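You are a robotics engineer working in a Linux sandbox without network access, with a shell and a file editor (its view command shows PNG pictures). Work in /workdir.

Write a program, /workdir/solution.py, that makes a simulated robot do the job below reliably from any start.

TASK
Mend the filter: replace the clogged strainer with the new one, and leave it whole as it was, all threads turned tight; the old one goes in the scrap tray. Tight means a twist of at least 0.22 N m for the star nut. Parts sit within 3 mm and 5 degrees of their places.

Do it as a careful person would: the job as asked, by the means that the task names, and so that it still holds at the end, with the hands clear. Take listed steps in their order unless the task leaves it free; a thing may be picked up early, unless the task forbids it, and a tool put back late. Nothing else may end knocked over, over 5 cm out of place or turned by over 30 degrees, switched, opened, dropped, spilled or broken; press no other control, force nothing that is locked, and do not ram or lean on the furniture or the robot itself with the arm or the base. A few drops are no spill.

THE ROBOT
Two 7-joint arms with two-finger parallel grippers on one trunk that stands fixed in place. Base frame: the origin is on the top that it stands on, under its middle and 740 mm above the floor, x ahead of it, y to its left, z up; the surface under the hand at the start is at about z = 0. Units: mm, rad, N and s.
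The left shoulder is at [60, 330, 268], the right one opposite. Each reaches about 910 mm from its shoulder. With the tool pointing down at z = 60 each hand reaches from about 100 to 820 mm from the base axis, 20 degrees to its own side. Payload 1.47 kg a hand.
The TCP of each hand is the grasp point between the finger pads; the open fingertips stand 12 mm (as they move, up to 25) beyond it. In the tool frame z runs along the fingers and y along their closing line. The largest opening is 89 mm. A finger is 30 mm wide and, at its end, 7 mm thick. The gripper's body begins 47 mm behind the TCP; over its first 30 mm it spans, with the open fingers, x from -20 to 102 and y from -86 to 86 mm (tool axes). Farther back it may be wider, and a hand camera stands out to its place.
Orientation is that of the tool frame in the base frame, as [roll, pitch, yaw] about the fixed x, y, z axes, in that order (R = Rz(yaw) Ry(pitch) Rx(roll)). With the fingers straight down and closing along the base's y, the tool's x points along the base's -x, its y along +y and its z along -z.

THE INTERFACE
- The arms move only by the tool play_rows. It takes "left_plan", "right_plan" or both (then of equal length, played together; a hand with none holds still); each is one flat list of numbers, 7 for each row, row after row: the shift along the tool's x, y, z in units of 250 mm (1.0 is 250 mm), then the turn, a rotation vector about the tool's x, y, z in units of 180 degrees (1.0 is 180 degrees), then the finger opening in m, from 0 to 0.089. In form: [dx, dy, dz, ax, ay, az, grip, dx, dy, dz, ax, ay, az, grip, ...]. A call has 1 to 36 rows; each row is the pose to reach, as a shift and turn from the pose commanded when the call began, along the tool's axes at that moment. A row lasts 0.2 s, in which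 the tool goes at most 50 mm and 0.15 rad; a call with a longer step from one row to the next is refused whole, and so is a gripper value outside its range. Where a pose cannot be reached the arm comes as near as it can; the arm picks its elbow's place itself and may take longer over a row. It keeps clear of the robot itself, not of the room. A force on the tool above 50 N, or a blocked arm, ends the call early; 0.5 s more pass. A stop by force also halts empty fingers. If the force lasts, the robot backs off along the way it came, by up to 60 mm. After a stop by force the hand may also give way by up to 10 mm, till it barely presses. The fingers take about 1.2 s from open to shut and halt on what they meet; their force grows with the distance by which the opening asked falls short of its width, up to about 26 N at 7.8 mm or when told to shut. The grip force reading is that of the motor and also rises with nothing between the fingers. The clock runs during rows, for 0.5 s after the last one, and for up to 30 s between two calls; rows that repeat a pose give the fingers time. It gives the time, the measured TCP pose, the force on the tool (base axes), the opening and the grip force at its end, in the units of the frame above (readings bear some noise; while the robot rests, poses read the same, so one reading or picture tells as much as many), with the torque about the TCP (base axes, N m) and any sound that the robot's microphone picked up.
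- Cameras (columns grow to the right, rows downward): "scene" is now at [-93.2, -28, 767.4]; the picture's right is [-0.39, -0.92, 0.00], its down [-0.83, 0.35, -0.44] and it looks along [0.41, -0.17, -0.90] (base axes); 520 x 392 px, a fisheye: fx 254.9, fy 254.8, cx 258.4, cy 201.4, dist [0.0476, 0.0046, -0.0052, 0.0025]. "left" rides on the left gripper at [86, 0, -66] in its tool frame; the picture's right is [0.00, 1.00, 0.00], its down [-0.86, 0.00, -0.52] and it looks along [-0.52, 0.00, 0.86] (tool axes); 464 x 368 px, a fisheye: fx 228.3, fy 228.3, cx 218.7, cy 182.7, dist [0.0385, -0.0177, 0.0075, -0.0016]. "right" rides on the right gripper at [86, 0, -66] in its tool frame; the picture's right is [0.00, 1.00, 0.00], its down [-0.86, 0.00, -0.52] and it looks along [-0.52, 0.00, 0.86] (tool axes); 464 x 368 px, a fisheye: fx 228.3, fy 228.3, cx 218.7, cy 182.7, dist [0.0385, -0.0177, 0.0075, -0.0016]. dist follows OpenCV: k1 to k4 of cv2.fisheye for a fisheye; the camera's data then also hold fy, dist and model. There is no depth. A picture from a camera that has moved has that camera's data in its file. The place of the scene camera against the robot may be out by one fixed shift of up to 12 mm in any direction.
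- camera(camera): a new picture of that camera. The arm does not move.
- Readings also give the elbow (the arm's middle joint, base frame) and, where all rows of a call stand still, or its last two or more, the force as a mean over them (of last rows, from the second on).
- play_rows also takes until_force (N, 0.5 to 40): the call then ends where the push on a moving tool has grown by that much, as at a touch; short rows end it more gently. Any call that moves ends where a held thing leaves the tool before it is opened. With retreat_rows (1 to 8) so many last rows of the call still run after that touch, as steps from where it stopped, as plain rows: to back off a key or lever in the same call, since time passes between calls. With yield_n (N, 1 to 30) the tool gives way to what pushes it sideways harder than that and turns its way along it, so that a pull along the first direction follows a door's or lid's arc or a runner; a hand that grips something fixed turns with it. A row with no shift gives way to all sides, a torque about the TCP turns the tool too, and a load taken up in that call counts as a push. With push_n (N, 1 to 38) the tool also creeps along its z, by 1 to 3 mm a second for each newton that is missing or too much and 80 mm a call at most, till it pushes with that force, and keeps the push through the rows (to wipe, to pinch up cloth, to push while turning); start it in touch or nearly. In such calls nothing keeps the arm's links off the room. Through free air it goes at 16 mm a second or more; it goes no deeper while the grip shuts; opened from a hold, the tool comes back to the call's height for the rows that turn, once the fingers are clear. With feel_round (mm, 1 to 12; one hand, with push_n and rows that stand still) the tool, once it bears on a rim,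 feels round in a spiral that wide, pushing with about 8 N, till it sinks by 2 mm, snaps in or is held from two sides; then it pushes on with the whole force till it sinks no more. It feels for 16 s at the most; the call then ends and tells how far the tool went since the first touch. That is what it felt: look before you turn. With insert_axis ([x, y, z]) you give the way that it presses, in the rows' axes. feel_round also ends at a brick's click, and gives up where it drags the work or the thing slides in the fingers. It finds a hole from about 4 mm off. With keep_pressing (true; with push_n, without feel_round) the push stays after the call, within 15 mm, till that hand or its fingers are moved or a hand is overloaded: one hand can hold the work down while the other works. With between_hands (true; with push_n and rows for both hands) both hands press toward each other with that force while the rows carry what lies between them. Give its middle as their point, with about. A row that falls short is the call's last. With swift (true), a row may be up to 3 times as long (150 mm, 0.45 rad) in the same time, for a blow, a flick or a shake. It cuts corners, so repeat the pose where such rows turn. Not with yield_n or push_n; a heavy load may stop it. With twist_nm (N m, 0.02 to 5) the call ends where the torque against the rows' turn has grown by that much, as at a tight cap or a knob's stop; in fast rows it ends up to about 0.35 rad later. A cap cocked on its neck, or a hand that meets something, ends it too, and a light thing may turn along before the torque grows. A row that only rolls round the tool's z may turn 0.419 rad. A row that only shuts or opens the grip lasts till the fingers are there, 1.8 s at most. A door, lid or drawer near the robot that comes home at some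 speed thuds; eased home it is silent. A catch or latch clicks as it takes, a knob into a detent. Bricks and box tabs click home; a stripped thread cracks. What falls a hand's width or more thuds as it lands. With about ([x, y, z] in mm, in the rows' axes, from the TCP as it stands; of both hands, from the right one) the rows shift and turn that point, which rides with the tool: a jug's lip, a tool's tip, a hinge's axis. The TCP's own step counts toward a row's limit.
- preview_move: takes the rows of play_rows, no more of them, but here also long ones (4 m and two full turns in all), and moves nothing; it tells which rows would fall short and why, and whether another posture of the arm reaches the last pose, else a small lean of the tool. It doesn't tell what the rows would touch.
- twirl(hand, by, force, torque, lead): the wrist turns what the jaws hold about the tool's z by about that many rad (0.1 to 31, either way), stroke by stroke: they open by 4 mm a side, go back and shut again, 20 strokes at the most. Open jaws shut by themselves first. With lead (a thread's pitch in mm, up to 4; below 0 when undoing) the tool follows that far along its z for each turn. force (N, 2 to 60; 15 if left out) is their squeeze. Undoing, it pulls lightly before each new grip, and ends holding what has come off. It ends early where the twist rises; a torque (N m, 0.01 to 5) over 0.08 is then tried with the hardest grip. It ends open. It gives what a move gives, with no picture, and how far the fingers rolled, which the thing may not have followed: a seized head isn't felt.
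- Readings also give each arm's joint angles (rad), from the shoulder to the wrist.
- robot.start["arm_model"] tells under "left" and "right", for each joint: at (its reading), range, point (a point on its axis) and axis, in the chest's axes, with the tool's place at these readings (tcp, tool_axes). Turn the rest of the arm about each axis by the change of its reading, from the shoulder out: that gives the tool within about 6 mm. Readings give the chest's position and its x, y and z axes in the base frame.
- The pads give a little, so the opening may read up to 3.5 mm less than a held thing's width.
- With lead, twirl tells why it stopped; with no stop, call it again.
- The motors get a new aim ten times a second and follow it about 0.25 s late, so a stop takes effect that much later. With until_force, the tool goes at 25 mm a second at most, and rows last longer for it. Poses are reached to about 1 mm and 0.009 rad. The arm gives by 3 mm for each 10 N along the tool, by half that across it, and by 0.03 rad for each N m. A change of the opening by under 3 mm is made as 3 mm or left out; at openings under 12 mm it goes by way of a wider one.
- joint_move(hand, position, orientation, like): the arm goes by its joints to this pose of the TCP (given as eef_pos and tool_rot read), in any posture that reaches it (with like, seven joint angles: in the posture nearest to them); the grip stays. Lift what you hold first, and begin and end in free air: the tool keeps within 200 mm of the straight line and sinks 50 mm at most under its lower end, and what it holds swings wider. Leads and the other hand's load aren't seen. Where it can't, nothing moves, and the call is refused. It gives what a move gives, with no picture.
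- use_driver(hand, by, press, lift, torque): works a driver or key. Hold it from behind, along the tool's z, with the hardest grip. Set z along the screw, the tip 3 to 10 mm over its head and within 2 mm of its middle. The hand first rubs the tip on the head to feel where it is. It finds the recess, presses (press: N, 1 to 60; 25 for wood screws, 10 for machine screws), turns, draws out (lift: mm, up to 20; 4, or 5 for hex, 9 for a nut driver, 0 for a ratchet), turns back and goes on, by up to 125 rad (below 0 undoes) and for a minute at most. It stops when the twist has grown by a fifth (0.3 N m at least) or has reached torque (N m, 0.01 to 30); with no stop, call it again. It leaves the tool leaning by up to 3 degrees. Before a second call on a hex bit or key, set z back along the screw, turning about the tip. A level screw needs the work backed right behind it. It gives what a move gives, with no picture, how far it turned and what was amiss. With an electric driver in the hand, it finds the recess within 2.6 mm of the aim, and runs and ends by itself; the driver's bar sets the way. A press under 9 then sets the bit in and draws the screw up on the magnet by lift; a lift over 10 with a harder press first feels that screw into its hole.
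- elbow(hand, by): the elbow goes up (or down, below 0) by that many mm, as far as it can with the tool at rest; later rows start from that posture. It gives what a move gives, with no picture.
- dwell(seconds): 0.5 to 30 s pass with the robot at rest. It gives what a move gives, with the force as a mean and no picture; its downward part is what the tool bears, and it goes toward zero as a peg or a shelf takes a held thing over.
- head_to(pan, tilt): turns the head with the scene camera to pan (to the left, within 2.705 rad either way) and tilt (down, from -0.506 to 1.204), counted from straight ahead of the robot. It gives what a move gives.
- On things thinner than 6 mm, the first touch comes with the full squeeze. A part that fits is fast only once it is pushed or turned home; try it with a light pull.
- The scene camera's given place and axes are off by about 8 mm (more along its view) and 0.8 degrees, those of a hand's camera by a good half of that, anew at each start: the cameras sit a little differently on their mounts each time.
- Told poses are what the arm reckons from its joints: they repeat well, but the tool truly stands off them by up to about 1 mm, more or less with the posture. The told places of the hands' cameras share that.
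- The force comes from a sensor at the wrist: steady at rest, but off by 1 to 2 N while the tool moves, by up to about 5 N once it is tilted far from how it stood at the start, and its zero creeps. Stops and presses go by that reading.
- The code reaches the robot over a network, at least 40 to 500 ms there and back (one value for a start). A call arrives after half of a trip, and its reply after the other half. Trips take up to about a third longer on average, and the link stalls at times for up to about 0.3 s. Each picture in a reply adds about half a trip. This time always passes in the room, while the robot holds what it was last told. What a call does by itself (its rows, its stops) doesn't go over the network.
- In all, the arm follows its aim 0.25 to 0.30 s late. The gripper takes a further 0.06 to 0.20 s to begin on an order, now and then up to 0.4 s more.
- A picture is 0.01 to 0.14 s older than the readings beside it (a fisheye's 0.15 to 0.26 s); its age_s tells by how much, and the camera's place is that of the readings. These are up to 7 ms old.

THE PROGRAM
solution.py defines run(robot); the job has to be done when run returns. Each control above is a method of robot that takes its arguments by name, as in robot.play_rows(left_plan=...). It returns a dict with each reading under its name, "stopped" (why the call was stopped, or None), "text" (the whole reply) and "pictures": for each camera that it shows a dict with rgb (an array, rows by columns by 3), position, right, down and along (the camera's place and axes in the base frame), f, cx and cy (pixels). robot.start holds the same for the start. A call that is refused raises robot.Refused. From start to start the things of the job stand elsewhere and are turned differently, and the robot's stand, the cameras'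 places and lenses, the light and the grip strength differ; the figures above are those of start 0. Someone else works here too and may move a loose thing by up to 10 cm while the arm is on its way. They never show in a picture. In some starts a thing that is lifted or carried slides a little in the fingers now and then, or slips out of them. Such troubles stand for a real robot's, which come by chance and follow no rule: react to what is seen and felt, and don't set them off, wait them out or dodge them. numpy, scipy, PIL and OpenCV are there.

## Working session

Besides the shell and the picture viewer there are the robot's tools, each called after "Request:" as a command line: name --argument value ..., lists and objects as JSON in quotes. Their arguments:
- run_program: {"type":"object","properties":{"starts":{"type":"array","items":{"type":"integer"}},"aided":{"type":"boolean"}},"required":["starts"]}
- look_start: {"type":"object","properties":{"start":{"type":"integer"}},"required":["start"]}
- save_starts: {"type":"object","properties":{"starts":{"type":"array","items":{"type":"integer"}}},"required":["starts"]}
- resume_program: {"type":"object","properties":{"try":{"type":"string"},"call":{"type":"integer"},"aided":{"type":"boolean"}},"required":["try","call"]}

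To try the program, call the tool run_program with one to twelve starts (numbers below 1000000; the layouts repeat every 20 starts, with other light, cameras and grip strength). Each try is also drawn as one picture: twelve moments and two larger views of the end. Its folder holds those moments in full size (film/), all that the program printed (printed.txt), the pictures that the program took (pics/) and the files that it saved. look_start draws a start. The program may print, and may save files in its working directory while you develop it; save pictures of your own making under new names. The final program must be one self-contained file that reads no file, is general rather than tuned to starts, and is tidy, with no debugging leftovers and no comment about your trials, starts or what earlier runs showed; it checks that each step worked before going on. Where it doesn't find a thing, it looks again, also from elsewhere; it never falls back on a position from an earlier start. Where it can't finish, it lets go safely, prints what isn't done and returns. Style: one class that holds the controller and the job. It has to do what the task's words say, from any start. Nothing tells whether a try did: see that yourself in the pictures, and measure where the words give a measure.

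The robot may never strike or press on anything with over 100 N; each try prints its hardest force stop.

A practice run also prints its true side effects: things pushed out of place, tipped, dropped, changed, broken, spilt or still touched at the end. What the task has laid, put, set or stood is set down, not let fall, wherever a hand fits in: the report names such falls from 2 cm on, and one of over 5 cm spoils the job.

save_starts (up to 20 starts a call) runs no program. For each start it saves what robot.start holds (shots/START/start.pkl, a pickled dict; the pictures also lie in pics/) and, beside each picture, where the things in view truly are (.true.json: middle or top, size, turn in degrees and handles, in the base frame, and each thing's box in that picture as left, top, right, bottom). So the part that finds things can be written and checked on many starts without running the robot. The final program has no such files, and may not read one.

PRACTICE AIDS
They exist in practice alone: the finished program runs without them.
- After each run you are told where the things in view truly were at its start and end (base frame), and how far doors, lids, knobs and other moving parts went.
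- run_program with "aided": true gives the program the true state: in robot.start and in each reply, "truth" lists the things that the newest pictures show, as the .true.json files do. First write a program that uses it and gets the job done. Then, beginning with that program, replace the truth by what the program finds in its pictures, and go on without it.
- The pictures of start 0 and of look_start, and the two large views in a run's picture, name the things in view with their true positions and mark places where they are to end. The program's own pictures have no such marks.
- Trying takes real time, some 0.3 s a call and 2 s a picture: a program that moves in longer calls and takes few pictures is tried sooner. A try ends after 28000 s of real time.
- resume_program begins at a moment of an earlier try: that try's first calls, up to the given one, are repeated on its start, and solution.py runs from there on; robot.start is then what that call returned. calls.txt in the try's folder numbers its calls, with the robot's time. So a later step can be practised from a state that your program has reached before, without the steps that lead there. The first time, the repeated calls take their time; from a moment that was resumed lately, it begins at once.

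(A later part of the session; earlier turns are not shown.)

View /workdir/my/z.png

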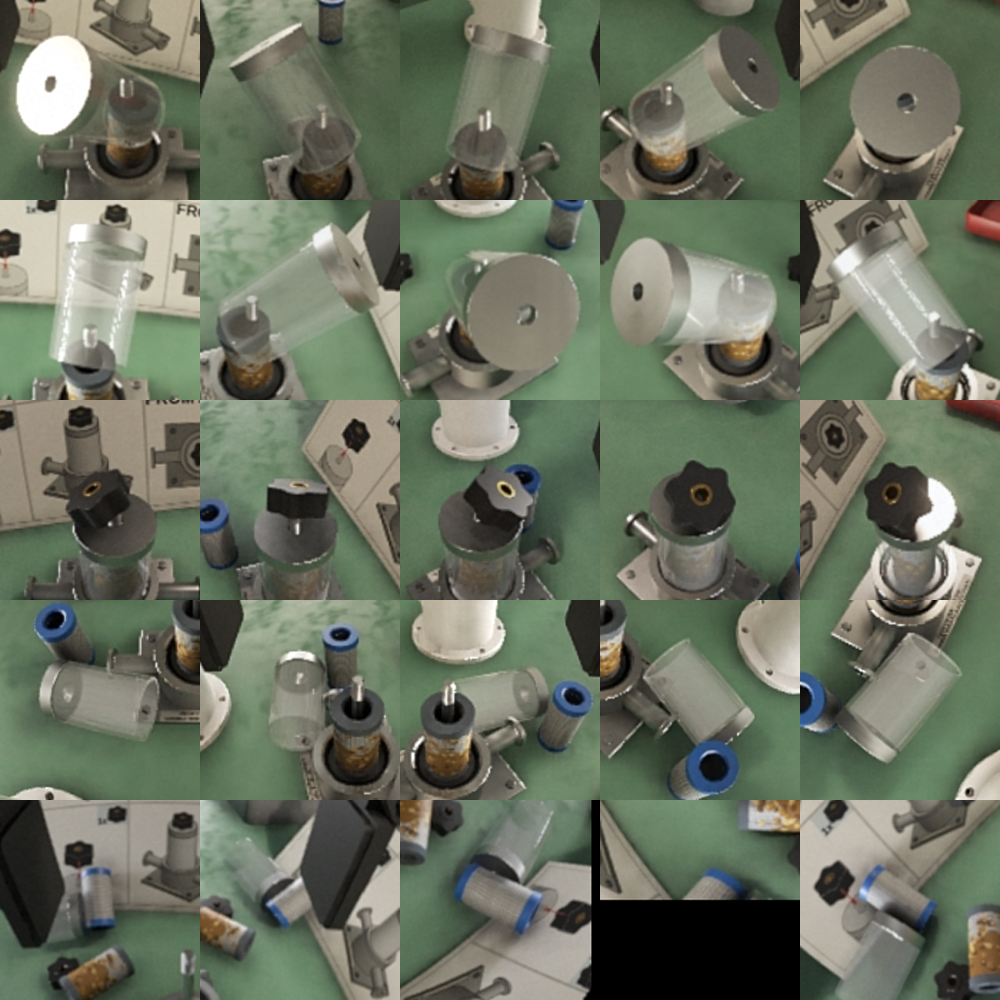

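```bash
cd /workdir && cat src/0_head.py src/1_move.py
```

```text
"""Mend the glue filter: swap the clogged strainer for the new one and close the filter up tight.

Lengths are in mm, angles in rad, forces in N. A part's pose is a 4 x 4 matrix whose origin is the middle of its
top face and whose z runs up its axis. A hand's aim is [x, y, z, yaw, lean, bank], with the yaw unwrapped.
"""
from types import SimpleNamespace as Record

import cv2
import numpy as np
from scipy.optimize import least_squares
from scipy.spatial.transform import Rotation

SIDE = {'left': 1, 'right': -1}
DOWN = np.diag([-1.0, 1.0, -1.0])
WIDE = 89.0
ROD_TOP = 141.0
TRAY_FLOOR = 4.0
PITCH = 1.25
TIGHT = 0.22
STROKE = 4.0
POSTURE = [1.1, -0.5, -0.4, 2.0, -0.2, 1.6, -2.4]
MEETING = np.array([350.0, 0, 345])
UP = np.array([0, 0, 1.0, 0, 0, 0])

# The map of the bench: its cells' size and the lines of their middles.
CELL = 5
MAP_X, MAP_Y = np.arange(-100, 700, CELL), np.arange(-650, 650, CELL)

# How far a fitted pose may shift along and tilt about its axes: standing, fallen, and between the fingers.
STANDING, FALLEN, HELD = (10, 10, 0.2, 0.002, 0.002), (5, 5, 5, 0.1, 0.1), (0.15, 1, 10, 0.01, 0.3)

# How a part rests, which is also the face of it that looks up.
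UPRIGHT, LYING, INVERTED = 1, 0, -1

# How the colour changes outward across a rim.
ANY, LIGHTER, DARKER, WARMER, COOLER = (0, 0, 0), (0.6,) * 3, (-0.6,) * 3, (0.7, 0, -0.7), (-0.7, 0, 0.7)

# seat: height of the top on the filter. grasp, brim: how far beyond an end the TCP is, alone and when two hands hold.
# rims: radius, level, lobe height, face that shows it, shown from the side, colour change.
# wall: radius and two levels of the plain side. marks, for each way to rest: colour, weight, radius, level.
PARTS = {
    'nut': Record(
        name='star nut', radius=20, height=18, seat=148, grasp=9, brim=16.5, wall=None,
        rims=[(6.3, 0, 0, UPRIGHT, False, DARKER), (4, 0, 0, UPRIGHT, False, LIGHTER),
              (18.5, 0, 1.5, UPRIGHT, True, ANY), (18.5, -16.5, 1.5, INVERTED, True, LIGHTER)],
        marks={UPRIGHT: [('light', 1, 5.2, 0), ('light', -1, 11, 0), ('bench', -0.5, 12, 0), ('grey', 0.2, 12, 0)],
               LYING: [('dark', 0.2, 19, -4), ('dark', 0.2, 19, -14), ('ground', -0.5, 19, -9), ('ground', 0.5, 28, -9)],
               INVERTED: [('dark', 0.4, 13, -17), ('ground', -0.5, 13, -17), ('ground', 0.5, 30, -17),
                          ('light', -1.5, 5.2, -18), ('light', 1.5, 12, -17)]}),
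    'dome': Record(
        name='dome', radius=28, height=90, seat=130, grasp=-8, brim=-6, wall=(27.6, -32, -85),
        rims=[(27.7, 0, 0, UPRIGHT, True, ANY), (4.6, -0.3, 0, UPRIGHT, False, ANY), (27.8, -12, 0, INVERTED, True, ANY),
              (9.6, -12.3, 0, INVERTED, False, ANY), (28, -90, 0, INVERTED, True, ANY)],
        marks={UPRIGHT: [('grey', 0.5, 12, 0), ('grey', 0.5, 23, 0), ('grey', -0.3, 35, 0), ('blue', -1, 16, 0)],
               LYING: [('grey', 0.4, 28, -6), ('grey', 0.3, 27, -45), ('grey', 0.3, 27, -80), ('grey', -0.5, 36, -45)],
               INVERTED: [('grey', 0.6, 17, -12), ('grey', 0.4, 17, -90), ('grey', -0.3, 35, -90)]}),
    'new': Record(
        name='new strainer', radius=19, height=72, seat=112, grasp=0, brim=-2, wall=(18, -30, -60),
        rims=[(19, 0, 0, UPRIGHT, True, WARMER), (9.5, -1.5, 0, UPRIGHT, False, ANY), (19, -8, 0, LYING, True, WARMER),
              (18.5, -64, 0, LYING, True, COOLER), (19, -72, 0, INVERTED, True, WARMER)],
        marks={UPRIGHT: [('blue', 1, 15, 0), ('blue', -0.5, 28, 0)],
               LYING: [('blue', 0.5, 19, -4), ('blue', 0.5, 19, -68), ('blue', -0.5, 18, -36)]}),
    'old': Record(
        name='clogged strainer', radius=19, height=72, seat=112, grasp=0, brim=-2, wall=(18, -30, -60),
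        rims=[(19, 0, 0, UPRIGHT, True, ANY), (9.5, -1.5, 0, UPRIGHT, False, ANY), (19, -8, 0, LYING, True, ANY),
              (18.5, -64, 0, LYING, True, COOLER), (19, -72, 0, INVERTED, True, ANY)],
        marks={UPRIGHT: [('grey', 0.4, 15, 0), ('brass', 0.8, 12, -75)],
               LYING: [('grey', 0.3, 19, -4), ('grey', 0.3, 19, -68), ('brass', 0.6, 18, -52)]}),
}
FILTER = Record(marks={UPRIGHT: [('dark', 1, 12, 0), ('grey', 1, 42, -142), ('bench', 1, 100, -148)]})


class FilterMender:
    """The controller of both arms and the job that they do."""

    def __init__(self, robot):
        self.robot = robot
        self.readings = robot.start
        self.aim = {hand: self.measured(hand, 0) for hand in SIDE}
        self.grip = {hand: WIDE for hand in SIDE}
        self.mount = {camera: np.zeros(6) for camera in ('scene', *SIDE)}
        self.bare = np.zeros((len(MAP_X), len(MAP_Y), 2), bool)
        self.axis = {}
        self.seats = {}
        self.places = {}
        self.last_seen = {}
        self.tray = None
        self.main = 'left'
        self.held = None

    # ---------------------------------------------------------------- moving

    @classmethod
    def tool(cls, aim):
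        """The tool's pose at one aim or at many."""
        aim = np.asarray(aim, float)
        pose = cls.pose(aim[..., :3])
        pose[..., :3, :3] = Rotation.from_euler('ZXY', aim[..., [3, 5, 4]] * [1, 1, -1]).as_matrix() @ DOWN
        return pose

    def measured(self, hand, near_yaw):
        turn = Rotation.from_euler('xyz', self.readings[hand + '_tool_rot']).as_matrix() @ DOWN
        angles = Rotation.from_matrix(turn).as_euler('ZXY')[[0, 2, 1]] * [1, -1, 1]
        angles[0] += 2 * np.pi * round((near_yaw - angles[0]) / (2 * np.pi))
        return np.append(self.readings[hand + '_eef_pos'], angles)

    def actual(self, hand):
        return self.measured(hand, self.aim[hand][3])

    def force(self, hand):
        return np.array(self.readings.get(hand + '_mean force', self.readings[hand + '_force']))

    def plan(self, hand, aims, grips):
        """The rows that take a hand through these aims."""
        steps = np.linalg.inv(self.tool(self.aim[hand])) @ self.tool(aims)
        turns = Rotation.from_matrix(steps[:, :3, :3]).as_rotvec()
        for before, turn in zip(turns, turns[1:]):
            if np.linalg.norm(turn - before) > np.pi:
                turn *= 1 - 2 * np.pi / np.linalg.norm(turn)
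        rows = np.column_stack([steps[:, :3, 3] / 250, turns / np.pi, np.broadcast_to(grips, len(aims)) / 1000])
        return {hand + '_plan': rows.ravel().tolist()}

    def play(self, hand, aims, grips=None, **limits):
        """Take a hand through the aims. True if it got to the last one, False if a given limit stopped it."""
        aims = np.array(aims)
        grips = np.broadcast_to(self.grip[hand] if grips is None else grips, len(aims))
        for first in range(0, len(aims), 36):
            start, rows = self.aim[hand], aims[first:first + 36]
            self.readings = self.robot.play_rows(**self.plan(hand, rows, grips[first:first + 36]), **limits)
            self.aim[hand], self.grip[hand] = rows[-1].copy(), grips[first + len(rows) - 1]
            actual = self.measured(hand, (start[3] + rows[-1, 3]) / 2)
            miss = abs(actual - rows[-1])
            if self.readings['stopped'] or miss[:3].max() > 6 or miss[3:].max() > 0.08:
                way = (rows[-1] - start)[:3]
                self.aim[hand] = actual
                if 'until_force' in limits and way.any() and miss[3:].max() < 0.03:
                    self.aim[hand] = start + (rows[-1] - start) * ((actual - start)[:3] @ way) / (way @ way)
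                self.check_hold(hand)
                if limits:
                    return False
                raise InterruptedError(f"the {hand} hand was stopped: {self.readings['stopped'] or 'out of reach'}")
            self.check_hold(hand)
        return True

    def check_hold(self, hand):
        if self.held and self.held.hand == hand:
            left = 'left the' in (self.readings['stopped'] or '')
            if left or self.readings[hand + '_finger_gap'] < 12:
                part, self.held = self.held.part, None
                self.last_seen[part] = self.actual(hand)[:2]
                raise InterruptedError(f'the {PARTS[part].name} slipped out of the fingers')

    @staticmethod
    def line(start, goal, step=45):
        """Aims along a straight move, each within a row's reach of the one before."""
        change = abs(goal - start)
        count = max(np.linalg.norm(change[:3]) / step, change[3:].sum() / (0.14 if change[:2].any() else 0.13), 1)
        return np.linspace(start, goal, int(np.ceil(count)) + 1)[1:]

    def move(self, hand, goal, step=45, **limits):
        return self.play(hand, self.line(self.aim[hand], goal, step), **limits)

    def rise(self, hand, by, step=45, **limits):
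        return self.move(hand, self.aim[hand] + by * UP, step, **limits)

    def set_grip(self, hand, opening):
        self.play(hand, [self.aim[hand]] * 2, opening)

    def rest(self, seconds=0.5):
        self.readings = self.robot.dwell(seconds=seconds)

    @staticmethod
    def polar(hand, place):
        """Distance and heading of one place or many from a hand's shoulder."""
        x, y = place[..., 0] - 60, place[..., 1] - 330 * SIDE[hand]
        return np.hypot(x, y), np.arctan2(y, x)

    def facing(self, hand, place):
        """The aim at a place with the camera toward the robot, as far as the wrist's range lets it be."""
        yaw = SIDE[hand] * max(0, SIDE[hand] * self.polar(hand, np.asarray(place))[1] + 0.4)
        return np.array([*place, yaw, 0, 0], float)

    def route(self, hand, goal):
        """The legs of a way to the goal: up, across above all that stands there and round the shoulder, and down."""
        start = self.aim[hand]
        across = np.linspace(start, goal, 200)
        distance, heading = self.polar(hand, across)
        bulge = np.maximum(min(distance[0], distance[-1], 250) - distance, 0)
        across[:, :2] += bulge[:, None] * np.column_stack([np.cos(heading), np.sin(heading)])
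        lowest = (across[::8, 2] - self.clearance(across[::8], self.hull(hand), self.relief(15))).max() + 10
        across[:, 2] = np.linspace(max(start[2], lowest), max(goal[2], lowest), len(across))
        steps = abs(np.diff(across, axis=0))
        rows = np.append(0, np.maximum(np.linalg.norm(steps[:, :3], axis=1) / 45, steps[:, 3:].sum(1) / 0.14).cumsum())
        marks = np.linspace(0, rows[-1], int(rows[-1]) + 2)[1:]
        legs = [np.column_stack([np.interp(marks, rows, column) for column in across.T])]
        if across[0, 2] > start[2] + 1:
            legs.insert(0, self.line(start, across[0]))
        if across[-1, 2] > goal[2] + 1:
            legs.append(self.line(across[-1], goal))
        else:
            legs[-1][-1] = goal
        return legs

    def reaches(self, hand, goal, *further):
        """Whether a hand can travel to the goal and go on through the further aims, with the other hand away."""
        self.make_way(hand)
        aims = np.vstack(self.route(hand, goal))
        aims = np.vstack([aims[::-1][::max(3, len(aims) // 30 + 1)][::-1], *further])
        try:
            return 'fall short' not in self.robot.preview_move(**self.plan(hand, aims, self.grip[hand]))['text']
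        except self.robot.Refused:
            return False

    def travel(self, hand, goal, opening=None):
        """Go to an aim through free air, after sending the other hand out of the way."""
        self.make_way(hand)
        self.follow(hand, goal, opening)

    def follow(self, hand, goal, opening=None):
        for leg in self.route(hand, goal):
            self.play(hand, leg, opening)
            self.aim[hand] += 0.3 * (self.actual(hand) - self.aim[hand])

    @staticmethod
    def other(hand):
        return 'left' if hand == 'right' else 'right'

    def make_way(self, hand):
        self.withdraw(self.other(hand))

    def home(self, hand):
        return self.facing(hand, (300, 450 * SIDE[hand], 340))

    def is_home(self, hand):
        return np.linalg.norm((self.home(hand) - self.aim[hand])[:3]) < 20

    def withdraw(self, hand):
        if not self.is_home(hand):
            self.follow(hand, self.home(hand), WIDE)

    def unwind(self, hand):
        """Take a hand home by its joints, into the posture that the unwrapped yaws count from."""
        self.rise(hand, 400 - self.aim[hand][2])
        self.aim[hand] = self.home(hand) + 60 * UP
        turn = Rotation.from_matrix(self.tool(self.aim[hand])[:3, :3]).as_euler('xyz')
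        self.readings = self.robot.joint_move(
            hand=hand, position=self.aim[hand][:3].tolist(), orientation=turn.tolist(), like=POSTURE)
        self.move(hand, self.home(hand))

    # ---------------------------------------------------------------- room to move

    def note_bench(self, view):
        """Mark the cells of the map, on the bench and a little above it, that this view shows to be empty."""
        bench = cv2.erode(view.colours['bench'] * (view.rgb.mean(2) > 35), np.ones((3, 3), np.uint8))
        seen = self.sample(bench, self.project(view, self.grid(MAP_X, MAP_Y, [0, 22])))
        self.bare |= seen.reshape(self.bare.shape) > 0.8

    def relief(self, margin, without=None):
        """Heights over the map, widened by a margin. What isn't known is taken to rise steeply from its edge."""
        x, y = np.meshgrid(MAP_X, MAP_Y, indexing='ij')

        def within(place, radius):
            return np.hypot(x - place[0], y - place[1]) <= radius

        if not self.axis:
            return np.full(x.shape, 270.0)
        covered = cv2.medianBlur((~self.bare.all(2)).astype(np.uint8), 3)
        heights = np.minimum(2.8 * CELL * cv2.distanceTransform(covered, cv2.DIST_L2, 5), 270).astype(float)
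        axis = self.axis[self.main]
        heights[within(axis, 95) & (covered > 0)] = 38
        heights[within(axis, 40)] = 46
        if self.tray is not None:
            heights[self.tray_depth(x, y) > -25] = 0
            heights[abs(self.tray_depth(x, y) - 4) < 5] = 36
        for part, pose in self.places.items():
            if not within(axis, 95)[within(pose[:3, 3], CELL)].any():
                heights[within(pose[:3, 3], PARTS[part].radius + 25) & (heights < 75)] = 0
        for part, pose in self.places.items():
            shape = PARTS[part]
            for point in self.carry(pose, np.outer(np.linspace(0, 1, 6), [0, 0, -shape.height])) * (part != without):
                top = point[2] + shape.radius * np.hypot(*pose[:2, 2])
                heights = np.maximum(heights, top * within(point, shape.radius) * (part != without))
        if without is None or self.where(without) != 'filter':
            heights = np.maximum(heights, ROD_TOP * within(axis, 7))
        size = 2 * round(margin / CELL) + 1
        return cv2.dilate(heights, cv2.getStructuringElement(cv2.MORPH_ELLIPSE, (size, size)))

    @staticmethod
    def boxes(opening):
        """Opposite corners of boxes round the gripper's camera, body, links and fingers, in the tool's frame."""
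        half = opening / 2
        side = np.array([[(40, 0, -137), (105, 50, -47)], [(-40, 0, -137), (40, half + 42, -47)],
                         [(-18, half, -47), (18, half + 36, -14)], [(-15, half, -14), (15, half + 9, 24)]])
        return np.vstack([side, side * [1, -1, 1]])

    def hull(self, hand, opening=None):
        """Points of the gripper and of what it holds, in the tool's frame."""
        held = self.held if self.held and self.held.hand == hand else None
        points = np.vstack([self.grid(*map(np.linspace, one, other, (abs(other - one) / (13, 13, 45)).astype(int) + 2))
                            for one, other in self.boxes(opening or self.readings[hand + '_finger_gap'])])
        if held:
            shape = PARTS[held.part]
            rings = [self.ring(radius, level) for radius in (8, shape.radius - 2) for level in (-2, 2 - shape.height)]
            points = np.vstack([points, self.carry(held.pose, np.vstack(rings))])
        return points

    def clearance(self, aims, hull, heights):
        """How far the hull stays above the heights at one aim or at each of many."""
        points = self.carry(self.tool(aims), hull)
        return (points[..., 2] - heights[self.cell(points)]).min(-1)

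    @staticmethod
    def cell(points):
        return tuple(np.clip(np.rint((points[..., i] - line[0]) / CELL).astype(int), 0, len(line) - 1)
                     for i, line in enumerate((MAP_X, MAP_Y)))

    def choose(self, options, hull, without, lift):
        """The cheapest of the (cost, hand, aim) options that has room and that the arm reaches from above."""
        options = [(cost, hand, aim) for cost, hand, aim in options
                   if 0.2 < SIDE[hand] * (aim[3] - self.polar(hand, aim)[1]) < 2 * np.pi - 0.4]
        aims = np.reshape([aim for _, _, aim in options], (-1, 6))
        tight, easy, roomy = (self.clearance(aims, hull, self.relief(margin, without)) > 0.5 for margin in (0, 5, 20))
        costs = np.array([cost for cost, _, _ in options]) - 8 * easy - 2 * roomy
        for index in [index for index in np.argsort(costs) if tight[index]][:60]:
            _, hand, aim = options[index]
            if self.reaches(hand, aim + lift * UP, aim + lift / 2 * UP, aim, aim - 8 * UP):
                return hand, aim
        return None, None
```

```bash
cd /workdir && cat src/2_see.py src/3_find.py
```

```text
    # ---------------------------------------------------------------- pictures

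    def view(self, picture, camera):
        """A picture with its camera's geometry and maps of its colours, taken relative to the green bench."""
        rgb = cv2.GaussianBlur(picture['rgb'].astype(np.float32), (0, 0), 0.6)
        log = np.log(rgb + 12)
        green, warm, light = log[..., 1] - (log[..., 0] + log[..., 2]) / 2, log[..., 0] - log[..., 2], log.mean(2)
        bench = green > min(0.12, np.percentile(green, 90))
        green, warm, light = (c - np.median(c[bench]) for c in (green, warm, light))
        ramp = self.ramp
        red = ramp(warm / 2 - green, 0.26, 0.36) * ramp(warm / 2 + green, 0.1, 0)
        plain = ramp(abs(warm - 0.05), 0.4, 0.25) * (1 - red)
        grey = ramp(green, -0.06, -0.14) * plain
        colours = {'bench': plain - grey, 'ground': plain - grey + red, 'red': red, 'grey': grey, 'light': light,
                   'dark': grey * ramp(light, 0, -0.5), 'blue': ramp(warm, -0.25, -0.55),
                   'brass': ramp(warm, 0.25, 0.6) * ramp(green, -0.4, -0.28)}
        gx, gy = (cv2.Sobel(log, cv2.CV_32F, *order, scale=0.125) for order in ((1, 0), (0, 1)))
        xx, xy, yy = (cv2.GaussianBlur(g.sum(2), (0, 0), 1.0) for g in (gx * gx, gx * gy, gy * gy))
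        view = Record(camera=camera, picture=picture, rgb=rgb, colours=colours,
                      grain=np.dstack([xx - yy, 2 * xy]) / (xx + yy + 0.003)[..., None],
                      middle=np.array([picture['cx'], picture['cy']]), focal=np.array([picture['f'], picture['fy']]),
                      lens=list(picture['dist'])[::-1] + [1])
        return self.mounted(view, self.mount[camera])

    @staticmethod
    def mounted(view, mount):
        """The view with its camera shifted and turned by the error of its mount."""
        axes = np.array([view.picture[key] for key in ('right', 'down', 'along')], float)
        view.centre = np.array(view.picture['position'], float) + mount[:3] @ axes
        view.axes = Rotation.from_rotvec(mount[3:]).as_matrix() @ axes
        return view

    @staticmethod
    def ramp(value, zero, one):
        return np.clip((value - zero) / (one - zero), 0, 1)

    @staticmethod
    def project(view, points):
        q = (points - view.centre) @ view.axes.T
        radius = np.hypot(q[..., 0], q[..., 1]) + 1e-9
        angle = np.minimum(np.arctan2(radius, q[..., 2]), 1.6)
        return view.middle + view.focal * q[..., :2] * (angle * np.polyval(view.lens, angle ** 2) / radius)[..., None]

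    @staticmethod
    def sample(image, pixels):
        """The image at these pixels, and zero outside it."""
        flat = pixels.reshape(-1, 2).astype(np.float32)
        padded = np.resize(flat, (len(flat) // 1024 + 1, 1024, 2))
        values = cv2.remap(image, padded, None, cv2.INTER_LINEAR).reshape((-1,) + image.shape[2:])
        return values[:len(flat)].reshape(pixels.shape[:-1] + image.shape[2:])

    @staticmethod
    def ring(radius, level, count=12):
        angle = np.arange(count) * 2 * np.pi / count
        return np.stack([radius * np.cos(angle), radius * np.sin(angle), np.full(count, float(level))], 1)

    @staticmethod
    def pose(place, turn=(0, 0, 0)):
        """Poses from places and rotation vectors, one or many of either."""
        place, turn = np.broadcast_arrays(np.asarray(place, float), np.asarray(turn, float))
        pose = np.tile(np.eye(4), place.shape[:-1] + (1, 1))
        pose[..., :3, :3] = Rotation.from_rotvec(turn.reshape(-1, 3).copy()).as_matrix().reshape(place.shape + (3,))
        pose[..., :3, 3] = place
        return pose

    @staticmethod
    def carry(pose, points):
        return points @ np.swapaxes(pose[..., :3, :3], -1, -2) + pose[..., None, :3, 3]

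    @staticmethod
    def grid(*axes):
        return np.stack(np.meshgrid(*axes, indexing='ij'), -1).reshape(-1, len(axes)).astype(float)

    def outline(self, view, part, poses):
        """Points of a part's rims and walls at each pose, with their pixels, normals and visibility."""
        shape = PARTS[part]
        eye = np.einsum('ni,nij->nj', view.centre - poses[:, :3, 3], poses[:, :3, :3])
        pieces = []
        for radius, level, lobes, face, side, cue in shape.rims:
            angle = np.linspace(0, 2 * np.pi, 48 if radius > 12 else 20, endpoint=False)
            points, ahead = (np.stack([np.cos(a), np.sin(a), 0 * a], 1) * (radius + lobes * np.cos(6 * a))[:, None]
                             + [0, 0, level] for a in (angle, angle + 0.01))
            outward = np.cross(ahead - points, [0, 0, 1])
            outward /= np.linalg.norm(outward, axis=1, keepdims=True)
            sight = eye[:, None] - points
            sight /= np.linalg.norm(sight, axis=2, keepdims=True)
            seen = (face * sight[..., 2] > 0.2) | (side & ((outward * sight).sum(2) > 0.12))
            pieces.append((points, ahead, outward, np.tile(cue, (len(angle), 1)), seen[..., None]))
        for way in (1, -1) if shape.wall else ():
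            radius, top, bottom = shape.wall
            distance = np.hypot(eye[:, 0], eye[:, 1]) + 1e-9
            angle = np.arctan2(eye[:, 1], eye[:, 0]) + way * np.arccos(np.minimum(radius / distance, 1))
            outward = np.stack([np.cos(angle), np.sin(angle), 0 * angle], 1)[:, None]
            points = radius * outward + np.linspace(top, bottom, 10)[:, None] * [0, 0, 1]
            pieces.append((points, points + [0, 0, 0.2], outward, ANY, (distance > 2 * radius)[:, None, None]))
        points, ahead, outward, cues, seen = (
            np.concatenate(column, 1) for column in zip(*(np.broadcast_arrays(*piece) for piece in pieces)))
        pixels, tangent, beyond = (self.project(view, self.carry(poses, p)) for p in (points, ahead, points + outward))
        normals = (tangent - pixels)[..., ::-1] * [1, -1]
        normals /= np.linalg.norm(normals, axis=2, keepdims=True) + 1e-9
        normals *= np.sign((normals * (beyond - pixels)).sum(2, keepdims=True))
        return points, pixels, normals, cues, seen[..., 0]

    @staticmethod
    def stance(pose):
        return int(np.sign(pose[2, 2])) if abs(pose[2, 2]) > 0.7 else LYING

    def colour_match(self, view, shape, poses):
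        """How well the colours suit each of these poses, which all rest the same way. A lying one has its x up."""
        stance, total = self.stance(poses[0]), 0
        for colour, weight, radius, level in shape.marks[stance]:
            points = self.ring(radius, level)
            if stance == LYING:
                points = points[[3, 9] if radius > shape.radius else [-1, 0, 1]]
            total += weight * self.sample(view.colours[colour], self.project(view, self.carry(poses, points))).mean(-1)
        return total

    def edge_match(self, view, part, poses):
        _, pixels, normals, _, seen = self.outline(view, part, poses)
        grain = self.sample(view.grain, pixels)
        nx, ny = normals[..., 0], normals[..., 1]
        agreement = grain[..., 0] * (nx * nx - ny * ny) + grain[..., 1] * 2 * nx * ny
        return (agreement * seen).sum(1) / np.maximum(seen.sum(1), 1)

    def nearest_edges(self, view, part, pose, reach):
        """The visible outline points, and how far along its normal and how strong the edge near each one is."""
        points, pixels, normals, cues, seen = (a[0] for a in self.outline(view, part, pose[None]))
        points, pixels, normals, cues = points[seen], pixels[seen], normals[seen], cues[seen]
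        steps = np.arange(-reach - 1, reach + 1.1, 0.5)
        line = pixels[:, None] + normals[:, None] * steps[:, None]
        profile = sum(self.sample(view.rgb, line + k * normals[:, None, ::-1] * [1, -1]) for k in (-1, 0, 1)) / 3
        slope = (profile[:, 2:] - profile[:, :-2]) / (profile.mean((1, 2), keepdims=True) + 20)
        strength = np.where(cues.any(1)[:, None], (slope * cues[:, None]).sum(2), np.linalg.norm(slope, axis=2))
        before, here, after = strength[:, :-2], strength[:, 1:-1], strength[:, 2:]
        peaks = here * (here >= before) * (here > after) * np.exp(-0.5 * (steps[2:-2] / reach) ** 2)
        best = np.arange(len(points)), peaks.argmax(1)
        shift = 0.25 * (after - before)[best] / np.maximum((2 * here - before - after)[best], 1e-6)
        offsets = steps[2:-2][best[1]] + np.clip(shift, -0.25, 0.25)
        return points, pixels, normals, offsets, self.ramp(peaks[best], 0.015, 0.07)

    def fit(self, view, part, start, freedom, frame):
        """Refine a pose on the picture's edges. freedom: how far it may shift and tilt along frame's axes."""
        freedom = np.append(freedom, 0.5)

        def moved(change):
            change = change * freedom
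            pose = start.copy()
            pose[:3, :3] = (Rotation.from_rotvec(frame[:, :2] @ change[3:5]).as_matrix() @ start[:3, :3]
                            @ Rotation.from_rotvec([0, 0, change[5] * (part == 'nut')]).as_matrix())
            pose[:3, 3] += frame @ change[:3]
            return pose

        change = np.zeros(6)
        for reach in (4, 3, 2, 2, 1.5):
            points, pixels, normals, offsets, weights = self.nearest_edges(view, part, moved(change), reach)

            def misses(trial):
                return ((self.project(view, self.carry(moved(trial), points)) - pixels) * normals).sum(1) - offsets

            miss = misses(change)
            slopes = np.stack([misses(change + 1e-3 * unit) - miss for unit in np.eye(6)], 1) / 1e-3
            step = np.zeros(6)
            for _ in range(5):
                weighted = slopes.T * weights / (1 + ((miss + slopes @ step) / (0.3 * reach)) ** 2)
                step = -np.linalg.solve(weighted @ slopes + np.eye(6), weighted @ miss + change)
            change += step
        *_, offsets, weights = self.nearest_edges(view, part, moved(change), 2.5)
        return moved(change), (weights * (abs(offsets) < 1)).sum() / max(len(weights), 1)

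    def best_pose(self, view, part, poses, freedom, frame=None):
        """The best fit near any of the poses, with its colour match and the share of its outline that is seen."""
        shape = PARTS[part]
        colour = self.colour_match(view, shape, poses)
        keep = np.argsort(-colour)[:1500 if part != 'nut' else 300]
        poses, colour = poses[keep], colour[keep]
        if part == 'nut':
            spins = self.pose(0, np.outer(np.arange(-2, 3), [0, 0, np.pi / 15]))
            poses, colour = (poses[:, None] @ spins).reshape(-1, 4, 4), np.repeat(colour, len(spins))
        score = 0.5 * colour + self.edge_match(view, part, poses)
        fits = []
        for _ in range(3):
            start = poses[score.argmax()]
            pose, share = self.fit(view, part, start, freedom, start[:3, :3] if frame is None else frame)
            colour = self.colour_match(view, shape, np.array([start, pose]))[1]
            fits.append(Record(pose=pose, share=share, colour=colour, score=share + 0.5 * min(colour, 0.8)))
            score[np.linalg.norm(poses[:, :3, 3] - start[:3, 3], axis=1) < 4] -= 10
        return max(fits, key=lambda fit: fit.score)

    # ---------------------------------------------------------------- finding things

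    def look(self, camera):
        self.rest()
        return self.view(self.robot.camera(camera=camera)['pictures'][camera], camera)

    def around(self, place, reach, step):
        span = np.arange(-reach, reach + 0.1, step)
        return self.pose(np.asarray(place) + self.grid(span, span, [0]))

    def find_filter(self, scene):
        """Find the filter in the scene, then make sure of it and of each hand's camera from close by."""
        poses = self.pose(self.grid(np.arange(120, 460, 4), np.arange(-400, 400, 4), [PARTS['nut'].seat]))
        score = self.colour_match(scene, FILTER, poses)
        for _ in range(3):
            rough = poses[score.argmax(), :3, 3]
            score[np.linalg.norm(poses[:, :3, 3] - rough, axis=1) < 60] = -1
            self.main = 'left' if rough[1] > -40 else 'right'
            other = self.other(self.main)
            self.axis = {self.main: rough[:2]}
            self.bare[:] = False
            self.note_bench(scene)
            views = self.calibrate(self.main, rough)
            if views:
                self.axis[other] = self.axis[self.main]
                views += self.calibrate(other, np.append(self.axis[other], rough[2]))
                axes = np.array([scene.picture[key] for key in ('right', 'down', 'along')])
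                self.mount['scene'] = np.append(axes @ np.append(self.axis[self.main] - rough[:2], 0), np.zeros(3))
                self.bare[:] = False
                for view in views + [scene]:
                    self.note_bench(self.mounted(view, self.mount[view.camera]))
                return True
        return False

    def calibrate(self, hand, top):
        """Look at the nut from several sides, and solve for the filter's axis and the error of the camera's mount."""
        views, pixels = [], []
        spread = np.array([6, 6, 6, 0.012, 0.012, 0.012, 30, 30])
        guess = np.array([0, 0, 0, 0, 0, 0, *top[:2]], float)
        solved = guess

        def misses(trial):
            centre = np.append(trial[6:], top[2])
            off = [self.project(self.mounted(view, trial[:6]), centre) - pixel for view, pixel in zip(views, pixels)]
            return np.append(np.ravel(off) / 0.5, (trial - guess) / spread)

        for ahead, aside, height, yaw in ((0, 0, 110, 0), (0, 60, 60, 0), (50, -60, 45, 0), (0, 0, 32, 0),
                                          (0, 0, 40, 1.6), (0, 0, 100, 3.1), (0, 0, 35, 3.1)):
            centre = np.append(solved[6:], top[2])
            aim = self.facing(hand, centre + [ahead, aside, height]) + [0, 0, 0, SIDE[hand] * yaw, 0, 0]
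            aim[2] -= min(self.clearance(aim, self.hull(hand), self.relief(10)) - 5, 0)
            if not self.reaches(hand, aim):
                continue
            self.travel(hand, aim, WIDE)
            view = self.mounted(self.look(hand), solved[:6])
            found = self.best_pose(view, 'nut', self.around(centre, 20 if views else 45, 1), (10, 10, 6, 0.01, 0.01))
            if found.share > 0.45 and found.colour > 0.3:
                views.append(view)
                pixels.append(self.project(view, found.pose[:3, 3]))
                solved = least_squares(misses, solved, x_scale=spread, loss='soft_l1', f_scale=2).x
        if len(views) < 5 or np.median(abs(misses(solved)[:-8])) > 2:
            return []
        self.mount[hand], self.axis[hand] = solved[:6], solved[6:]
        return views

    def find_tray(self, view):
        """Note the red tray's middle and axes, if the view shows enough of it."""
        x, y = np.arange(0, 700, 2), np.arange(-650, 650, 2)
        red = self.sample(view.colours['red'], self.project(view, self.grid(x, y, [25]))).reshape(len(x), -1) > 0.5
        solid = cv2.morphologyEx(cv2.medianBlur(red.astype(np.uint8), 5), cv2.MORPH_OPEN, np.ones((11, 11), np.uint8))
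        count, labels = cv2.connectedComponents(solid)
        for label in range(1, count):
            rows, columns = np.nonzero(labels == label)
            outline = cv2.convexHull(np.column_stack([x[rows], y[columns]]).astype(np.float32))
            middle, size, angle = cv2.minAreaRect(outline)
            if 110 < min(size) and max(size) < 190 and cv2.contourArea(outline) > 0.75 * size[0] * size[1]:
                angle = np.radians(angle + 90 * (size[0] > size[1]))
                self.tray = Record(middle=np.array(middle), across=np.array([np.cos(angle), np.sin(angle)]))
                return True
        return False

    def tray_depth(self, x, y):
        """How far places lie inside the tray's outer edge."""
        (cos, sin), x, y = self.tray.across, x - self.tray.middle[0], y - self.tray.middle[1]
        return np.minimum(65 - abs(x * cos + y * sin), 75 - abs(y * cos - x * sin))

    def middle(self, part, pose):
        return pose[..., :3, 3] - pose[..., :3, 2] * PARTS[part].height / 2

    def centred(self, part, middles, headings, tilt):
        """The poses of a part at each of the middles, tilted so far with its foot toward each of the headings."""
        turns = Rotation.from_euler('ZY', self.grid(headings, [-tilt])).as_rotvec()
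        poses = self.pose(np.reshape(middles, (-1, 1, 3))) @ self.pose(0, turns)
        return poses.reshape(-1, 4, 4) @ self.pose([0, 0, PARTS[part].height / 2])

    @staticmethod
    def level(part, stance):
        """The height of the middle of a part that rests on the bench."""
        return PARTS[part].radius if stance == LYING else PARTS[part].height / 2

    def where(self, part):
        """'filter', 'tray' or 'bench' for a part that is known to rest there properly, else None."""
        pose, shape = self.places.get(part), PARTS[part]
        if pose is None:
            return None
        middle = self.middle(part, pose)
        if self.tray is not None and self.tray_depth(*middle[:2]) > 12:
            return 'tray'
        if pose[2, 2] < np.cos(0.06):
            return None
        over_seat = pose[2, 3] - shape.seat
        if np.linalg.norm(middle[:2] - self.axis[self.main]) < 3.5 and -2 < over_seat < (9.5 if part == 'nut' else 2):
            return 'filter'
        return 'bench' if abs(pose[2, 3] - shape.height) < 2 else None

    def refit(self, view, part, pose):
        """The best fit of a resting part near a pose, which may have had its ends the wrong way round."""
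        standing, fits = abs(pose[2, 2]) > 0.995, []
        tilt = np.arccos(np.round(pose[2, 2]) if standing else pose[2, 2])
        headings = np.arctan2(-pose[1, 2], -pose[0, 2]) + 0.07 * (np.zeros(1) if standing else np.arange(-3, 4))
        middles = self.middle(part, pose) + self.grid(*[np.arange(-6, 7)] * 2, [0])
        for flip in (0, np.pi) if INVERTED in PARTS[part].marks else (0,):
            poses = self.centred(part, middles, headings + flip, abs(flip - tilt))
            fits.append(self.best_pose(view, part, poses, STANDING if standing else FALLEN))
        return fits[0] if fits[0].score > fits[-1].score - 0.05 else fits[-1]

    def spot(self, views, part):
        """Fits in the last view of a part that may be anywhere, on the rod or on the bench, and any way up."""
        shape = PARTS[part]
        on_rod = np.append(self.axis[self.main], shape.seat) + self.grid(*[np.arange(-3, 4)] * 2, range(30))
        fits = [self.best_pose(views[-1], part, self.pose(on_rod), (3, 3, 10, 0.03, 0.03))]
        for stance in shape.marks:
            fits += [self.refit(views[-1], part, pose) for pose in self.candidates(views, part, stance)]
        return sorted(filter(self.convincing, fits), key=lambda fit: -fit.score)

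    @staticmethod
    def convincing(fit):
        return fit.share > 0.45 and fit.colour > 0.4

    def behind_gripper(self, view, points):
        """Which points the wide open gripper hides from its own camera."""
        into_tool = np.linalg.inv(self.tool(self.actual(view.camera)))
        eye, points = self.carry(into_tool, view.centre[None]), self.carry(into_tool, points)
        depths = (self.boxes(WIDE)[:, :, None] - eye) / (points - eye + 1e-9)
        enters, leaves = depths.min(1).max(-1), depths.max(1).min(-1)
        return ((0 < enters) & (enters < leaves)).any(0)

    def occupied(self, views, points):
        """The points that the last view has in sight and that none of the views shows against the bench or tray."""
        points = points[np.linalg.norm(points - views[-1].centre, axis=1) < 450]
        for view in views:
            ground = cv2.erode(view.colours['ground'], np.ones((7, 7), np.uint8))
            points = points[self.sample(ground, self.project(view, points)) < 0.8]
        points = points[self.sample(1 - views[-1].colours['ground'], self.project(views[-1], points)) > 0.3]
        for other, pose in self.places.items():
            points = points[np.linalg.norm(points - self.middle(other, pose), axis=1) > 30]
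        return points[~self.behind_gripper(views[-1], points)]

    def candidates(self, views, part, stance):
        """A few rough poses on the bench, apart from each other, that suit the colours and edges in the last view."""
        view, shape, step = views[-1], PARTS[part], 3 if stance != LYING or part == 'nut' else 4
        middles = self.grid(np.arange(-60, 620, step), np.arange(-560, 560, step), [self.level(part, stance)])
        in_tray = self.tray_depth(*middles.T[:2]) > 0
        middles[:, 2] += TRAY_FLOOR * in_tray
        middles = self.occupied(views, middles[self.bare[self.cell(middles)].any(1) | in_tray | (part == 'new')])
        beside = self.project(view, middles[:, None] + self.ring(shape.radius + 12, 0))
        middles = middles[self.sample(view.colours['ground'], beside).mean(1) > 0.25]
        if not len(middles):
            return []
        headings = np.arange(24) * np.pi / 12 if stance == LYING else [0]
        poses = self.centred(part, middles, headings, (1 - stance) * np.pi / 2)
        colour = self.colour_match(view, shape, poses)
        keep = np.argsort(-colour)[:4000]
        poses = poses[keep]
        score, found = np.minimum(colour[keep], 0.8) + self.edge_match(view, part, poses), []
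        while len(found) < 3 and score.max() > 0.4:
            found.append(poses[score.argmax()])
            score[np.linalg.norm(poses[:, :3, 3] - found[-1][:3, 3], axis=1) < 15] = 0
        return found

    def watch(self, hand, part):
        """Bring a part's pose up to date. If it isn't where it was, it is taken off the map and the result is False."""
        view = self.look(hand)
        self.note_bench(view)
        found = self.refit(view, part, self.forget(part))
        if self.convincing(found):
            self.places[part] = found.pose
        return part in self.places

    def forget(self, part):
        """Take a part off the map, and return the pose that it had there."""
        if part in self.places:
            self.last_seen[part] = self.places[part][:2, 3]
        return self.places.pop(part, None)

    def search(self, part):
        """Look for a part, first where it was last and then all over the bench, till a second look bears out a find."""
        hint, views, refuted = self.last_seen.get(part, self.axis[self.main]), [], []
        stops = [(x, y) for x in (220, 350, 480) for y in (100, 280, -100, -280)]
        stops += [(120, 100), (120, -100), (330, 470), (330, -470)]
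        for stop in [hint + [30, 0]] + sorted(np.array(stops), key=lambda stop: np.linalg.norm(stop - hint)):
            hand = self.hover(stop, 220)
            if not hand:
                continue
            views = views[-1:] + [self.look('scene'), self.look(hand)]
            self.note_bench(views[-1])
            for found in self.spot(views, part):
                middle = self.middle(part, found.pose)
                if all(np.linalg.norm(middle - place) > 10 for place in refuted):
                    if self.confirm(part, found):
                        return
                    refuted.append(middle)

    def confirm(self, part, found):
        """Look at a find from close by and from another side, and put the part on the map if it is there."""
        self.places[part], middle = found.pose, self.middle(part, found.pose)
        hand = self.hover(middle[:2], middle[2] + 120, 0.9)
        if hand and self.watch(hand, part):
            return True
        self.places.pop(part, None)
        return False

    def hover(self, place, height, turn=0):
        """Bring a hand's camera over a place. Returns that hand, or None if neither gets there."""
        for hand in sorted(SIDE, key=lambda hand: abs(self.polar(hand, place)[0] - 380) + 100 * self.is_home(hand)):
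            aim = self.facing(hand, (*place, height)) + [0, 0, 0, SIDE[hand] * turn, 0, 0]
            aim[2] -= min(self.clearance(aim, self.hull(hand, WIDE), self.relief(15)) - 10, 0)
            if self.reaches(hand, aim):
                self.travel(hand, aim, WIDE)
                return hand
        return None

    def fit_held(self, view, hand, part, near):
        """The pose in the tool's frame of the part between the fingers, sought about the given one."""
        tool = self.tool(self.actual(hand))
        for reach, tilt in ((3, 0.1), (16, 0.7)):
            shifts, tilts = np.linspace(-reach, reach, 2 * reach + 1), np.arange(-tilt, tilt + 0.01, 0.05)
            changes = self.grid(shifts, [0], shifts, [0], tilts, [0])
            poses = self.pose(near[:3, 3] + changes[:, :3], changes[:, 3:])
            poses[:, :3, :3] = poses[:, :3, :3] @ near[:3, :3]
            found = self.best_pose(view, part, tool @ poses, HELD, tool[:3, :3])
            if found.share > 0.6 and found.colour > 0.45:
                break
        return np.linalg.inv(tool) @ found.pose if found.share > 0.45 else None

    def look_at_held(self):
        """Bring the pose of the held part up to date, since it may have slid. Returns the view."""
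        held = self.held
        view = self.look(held.hand)
        self.check_hold(held.hand)
        seen = self.fit_held(view, held.hand, held.part, held.pose)
        if seen is not None:
            held.pose = self.pose(seen[:3, 3] + held.bias[:3], held.bias[3:])
            held.pose[:3, :3] = held.pose[:3, :3] @ seen[:3, :3]
        return view
```

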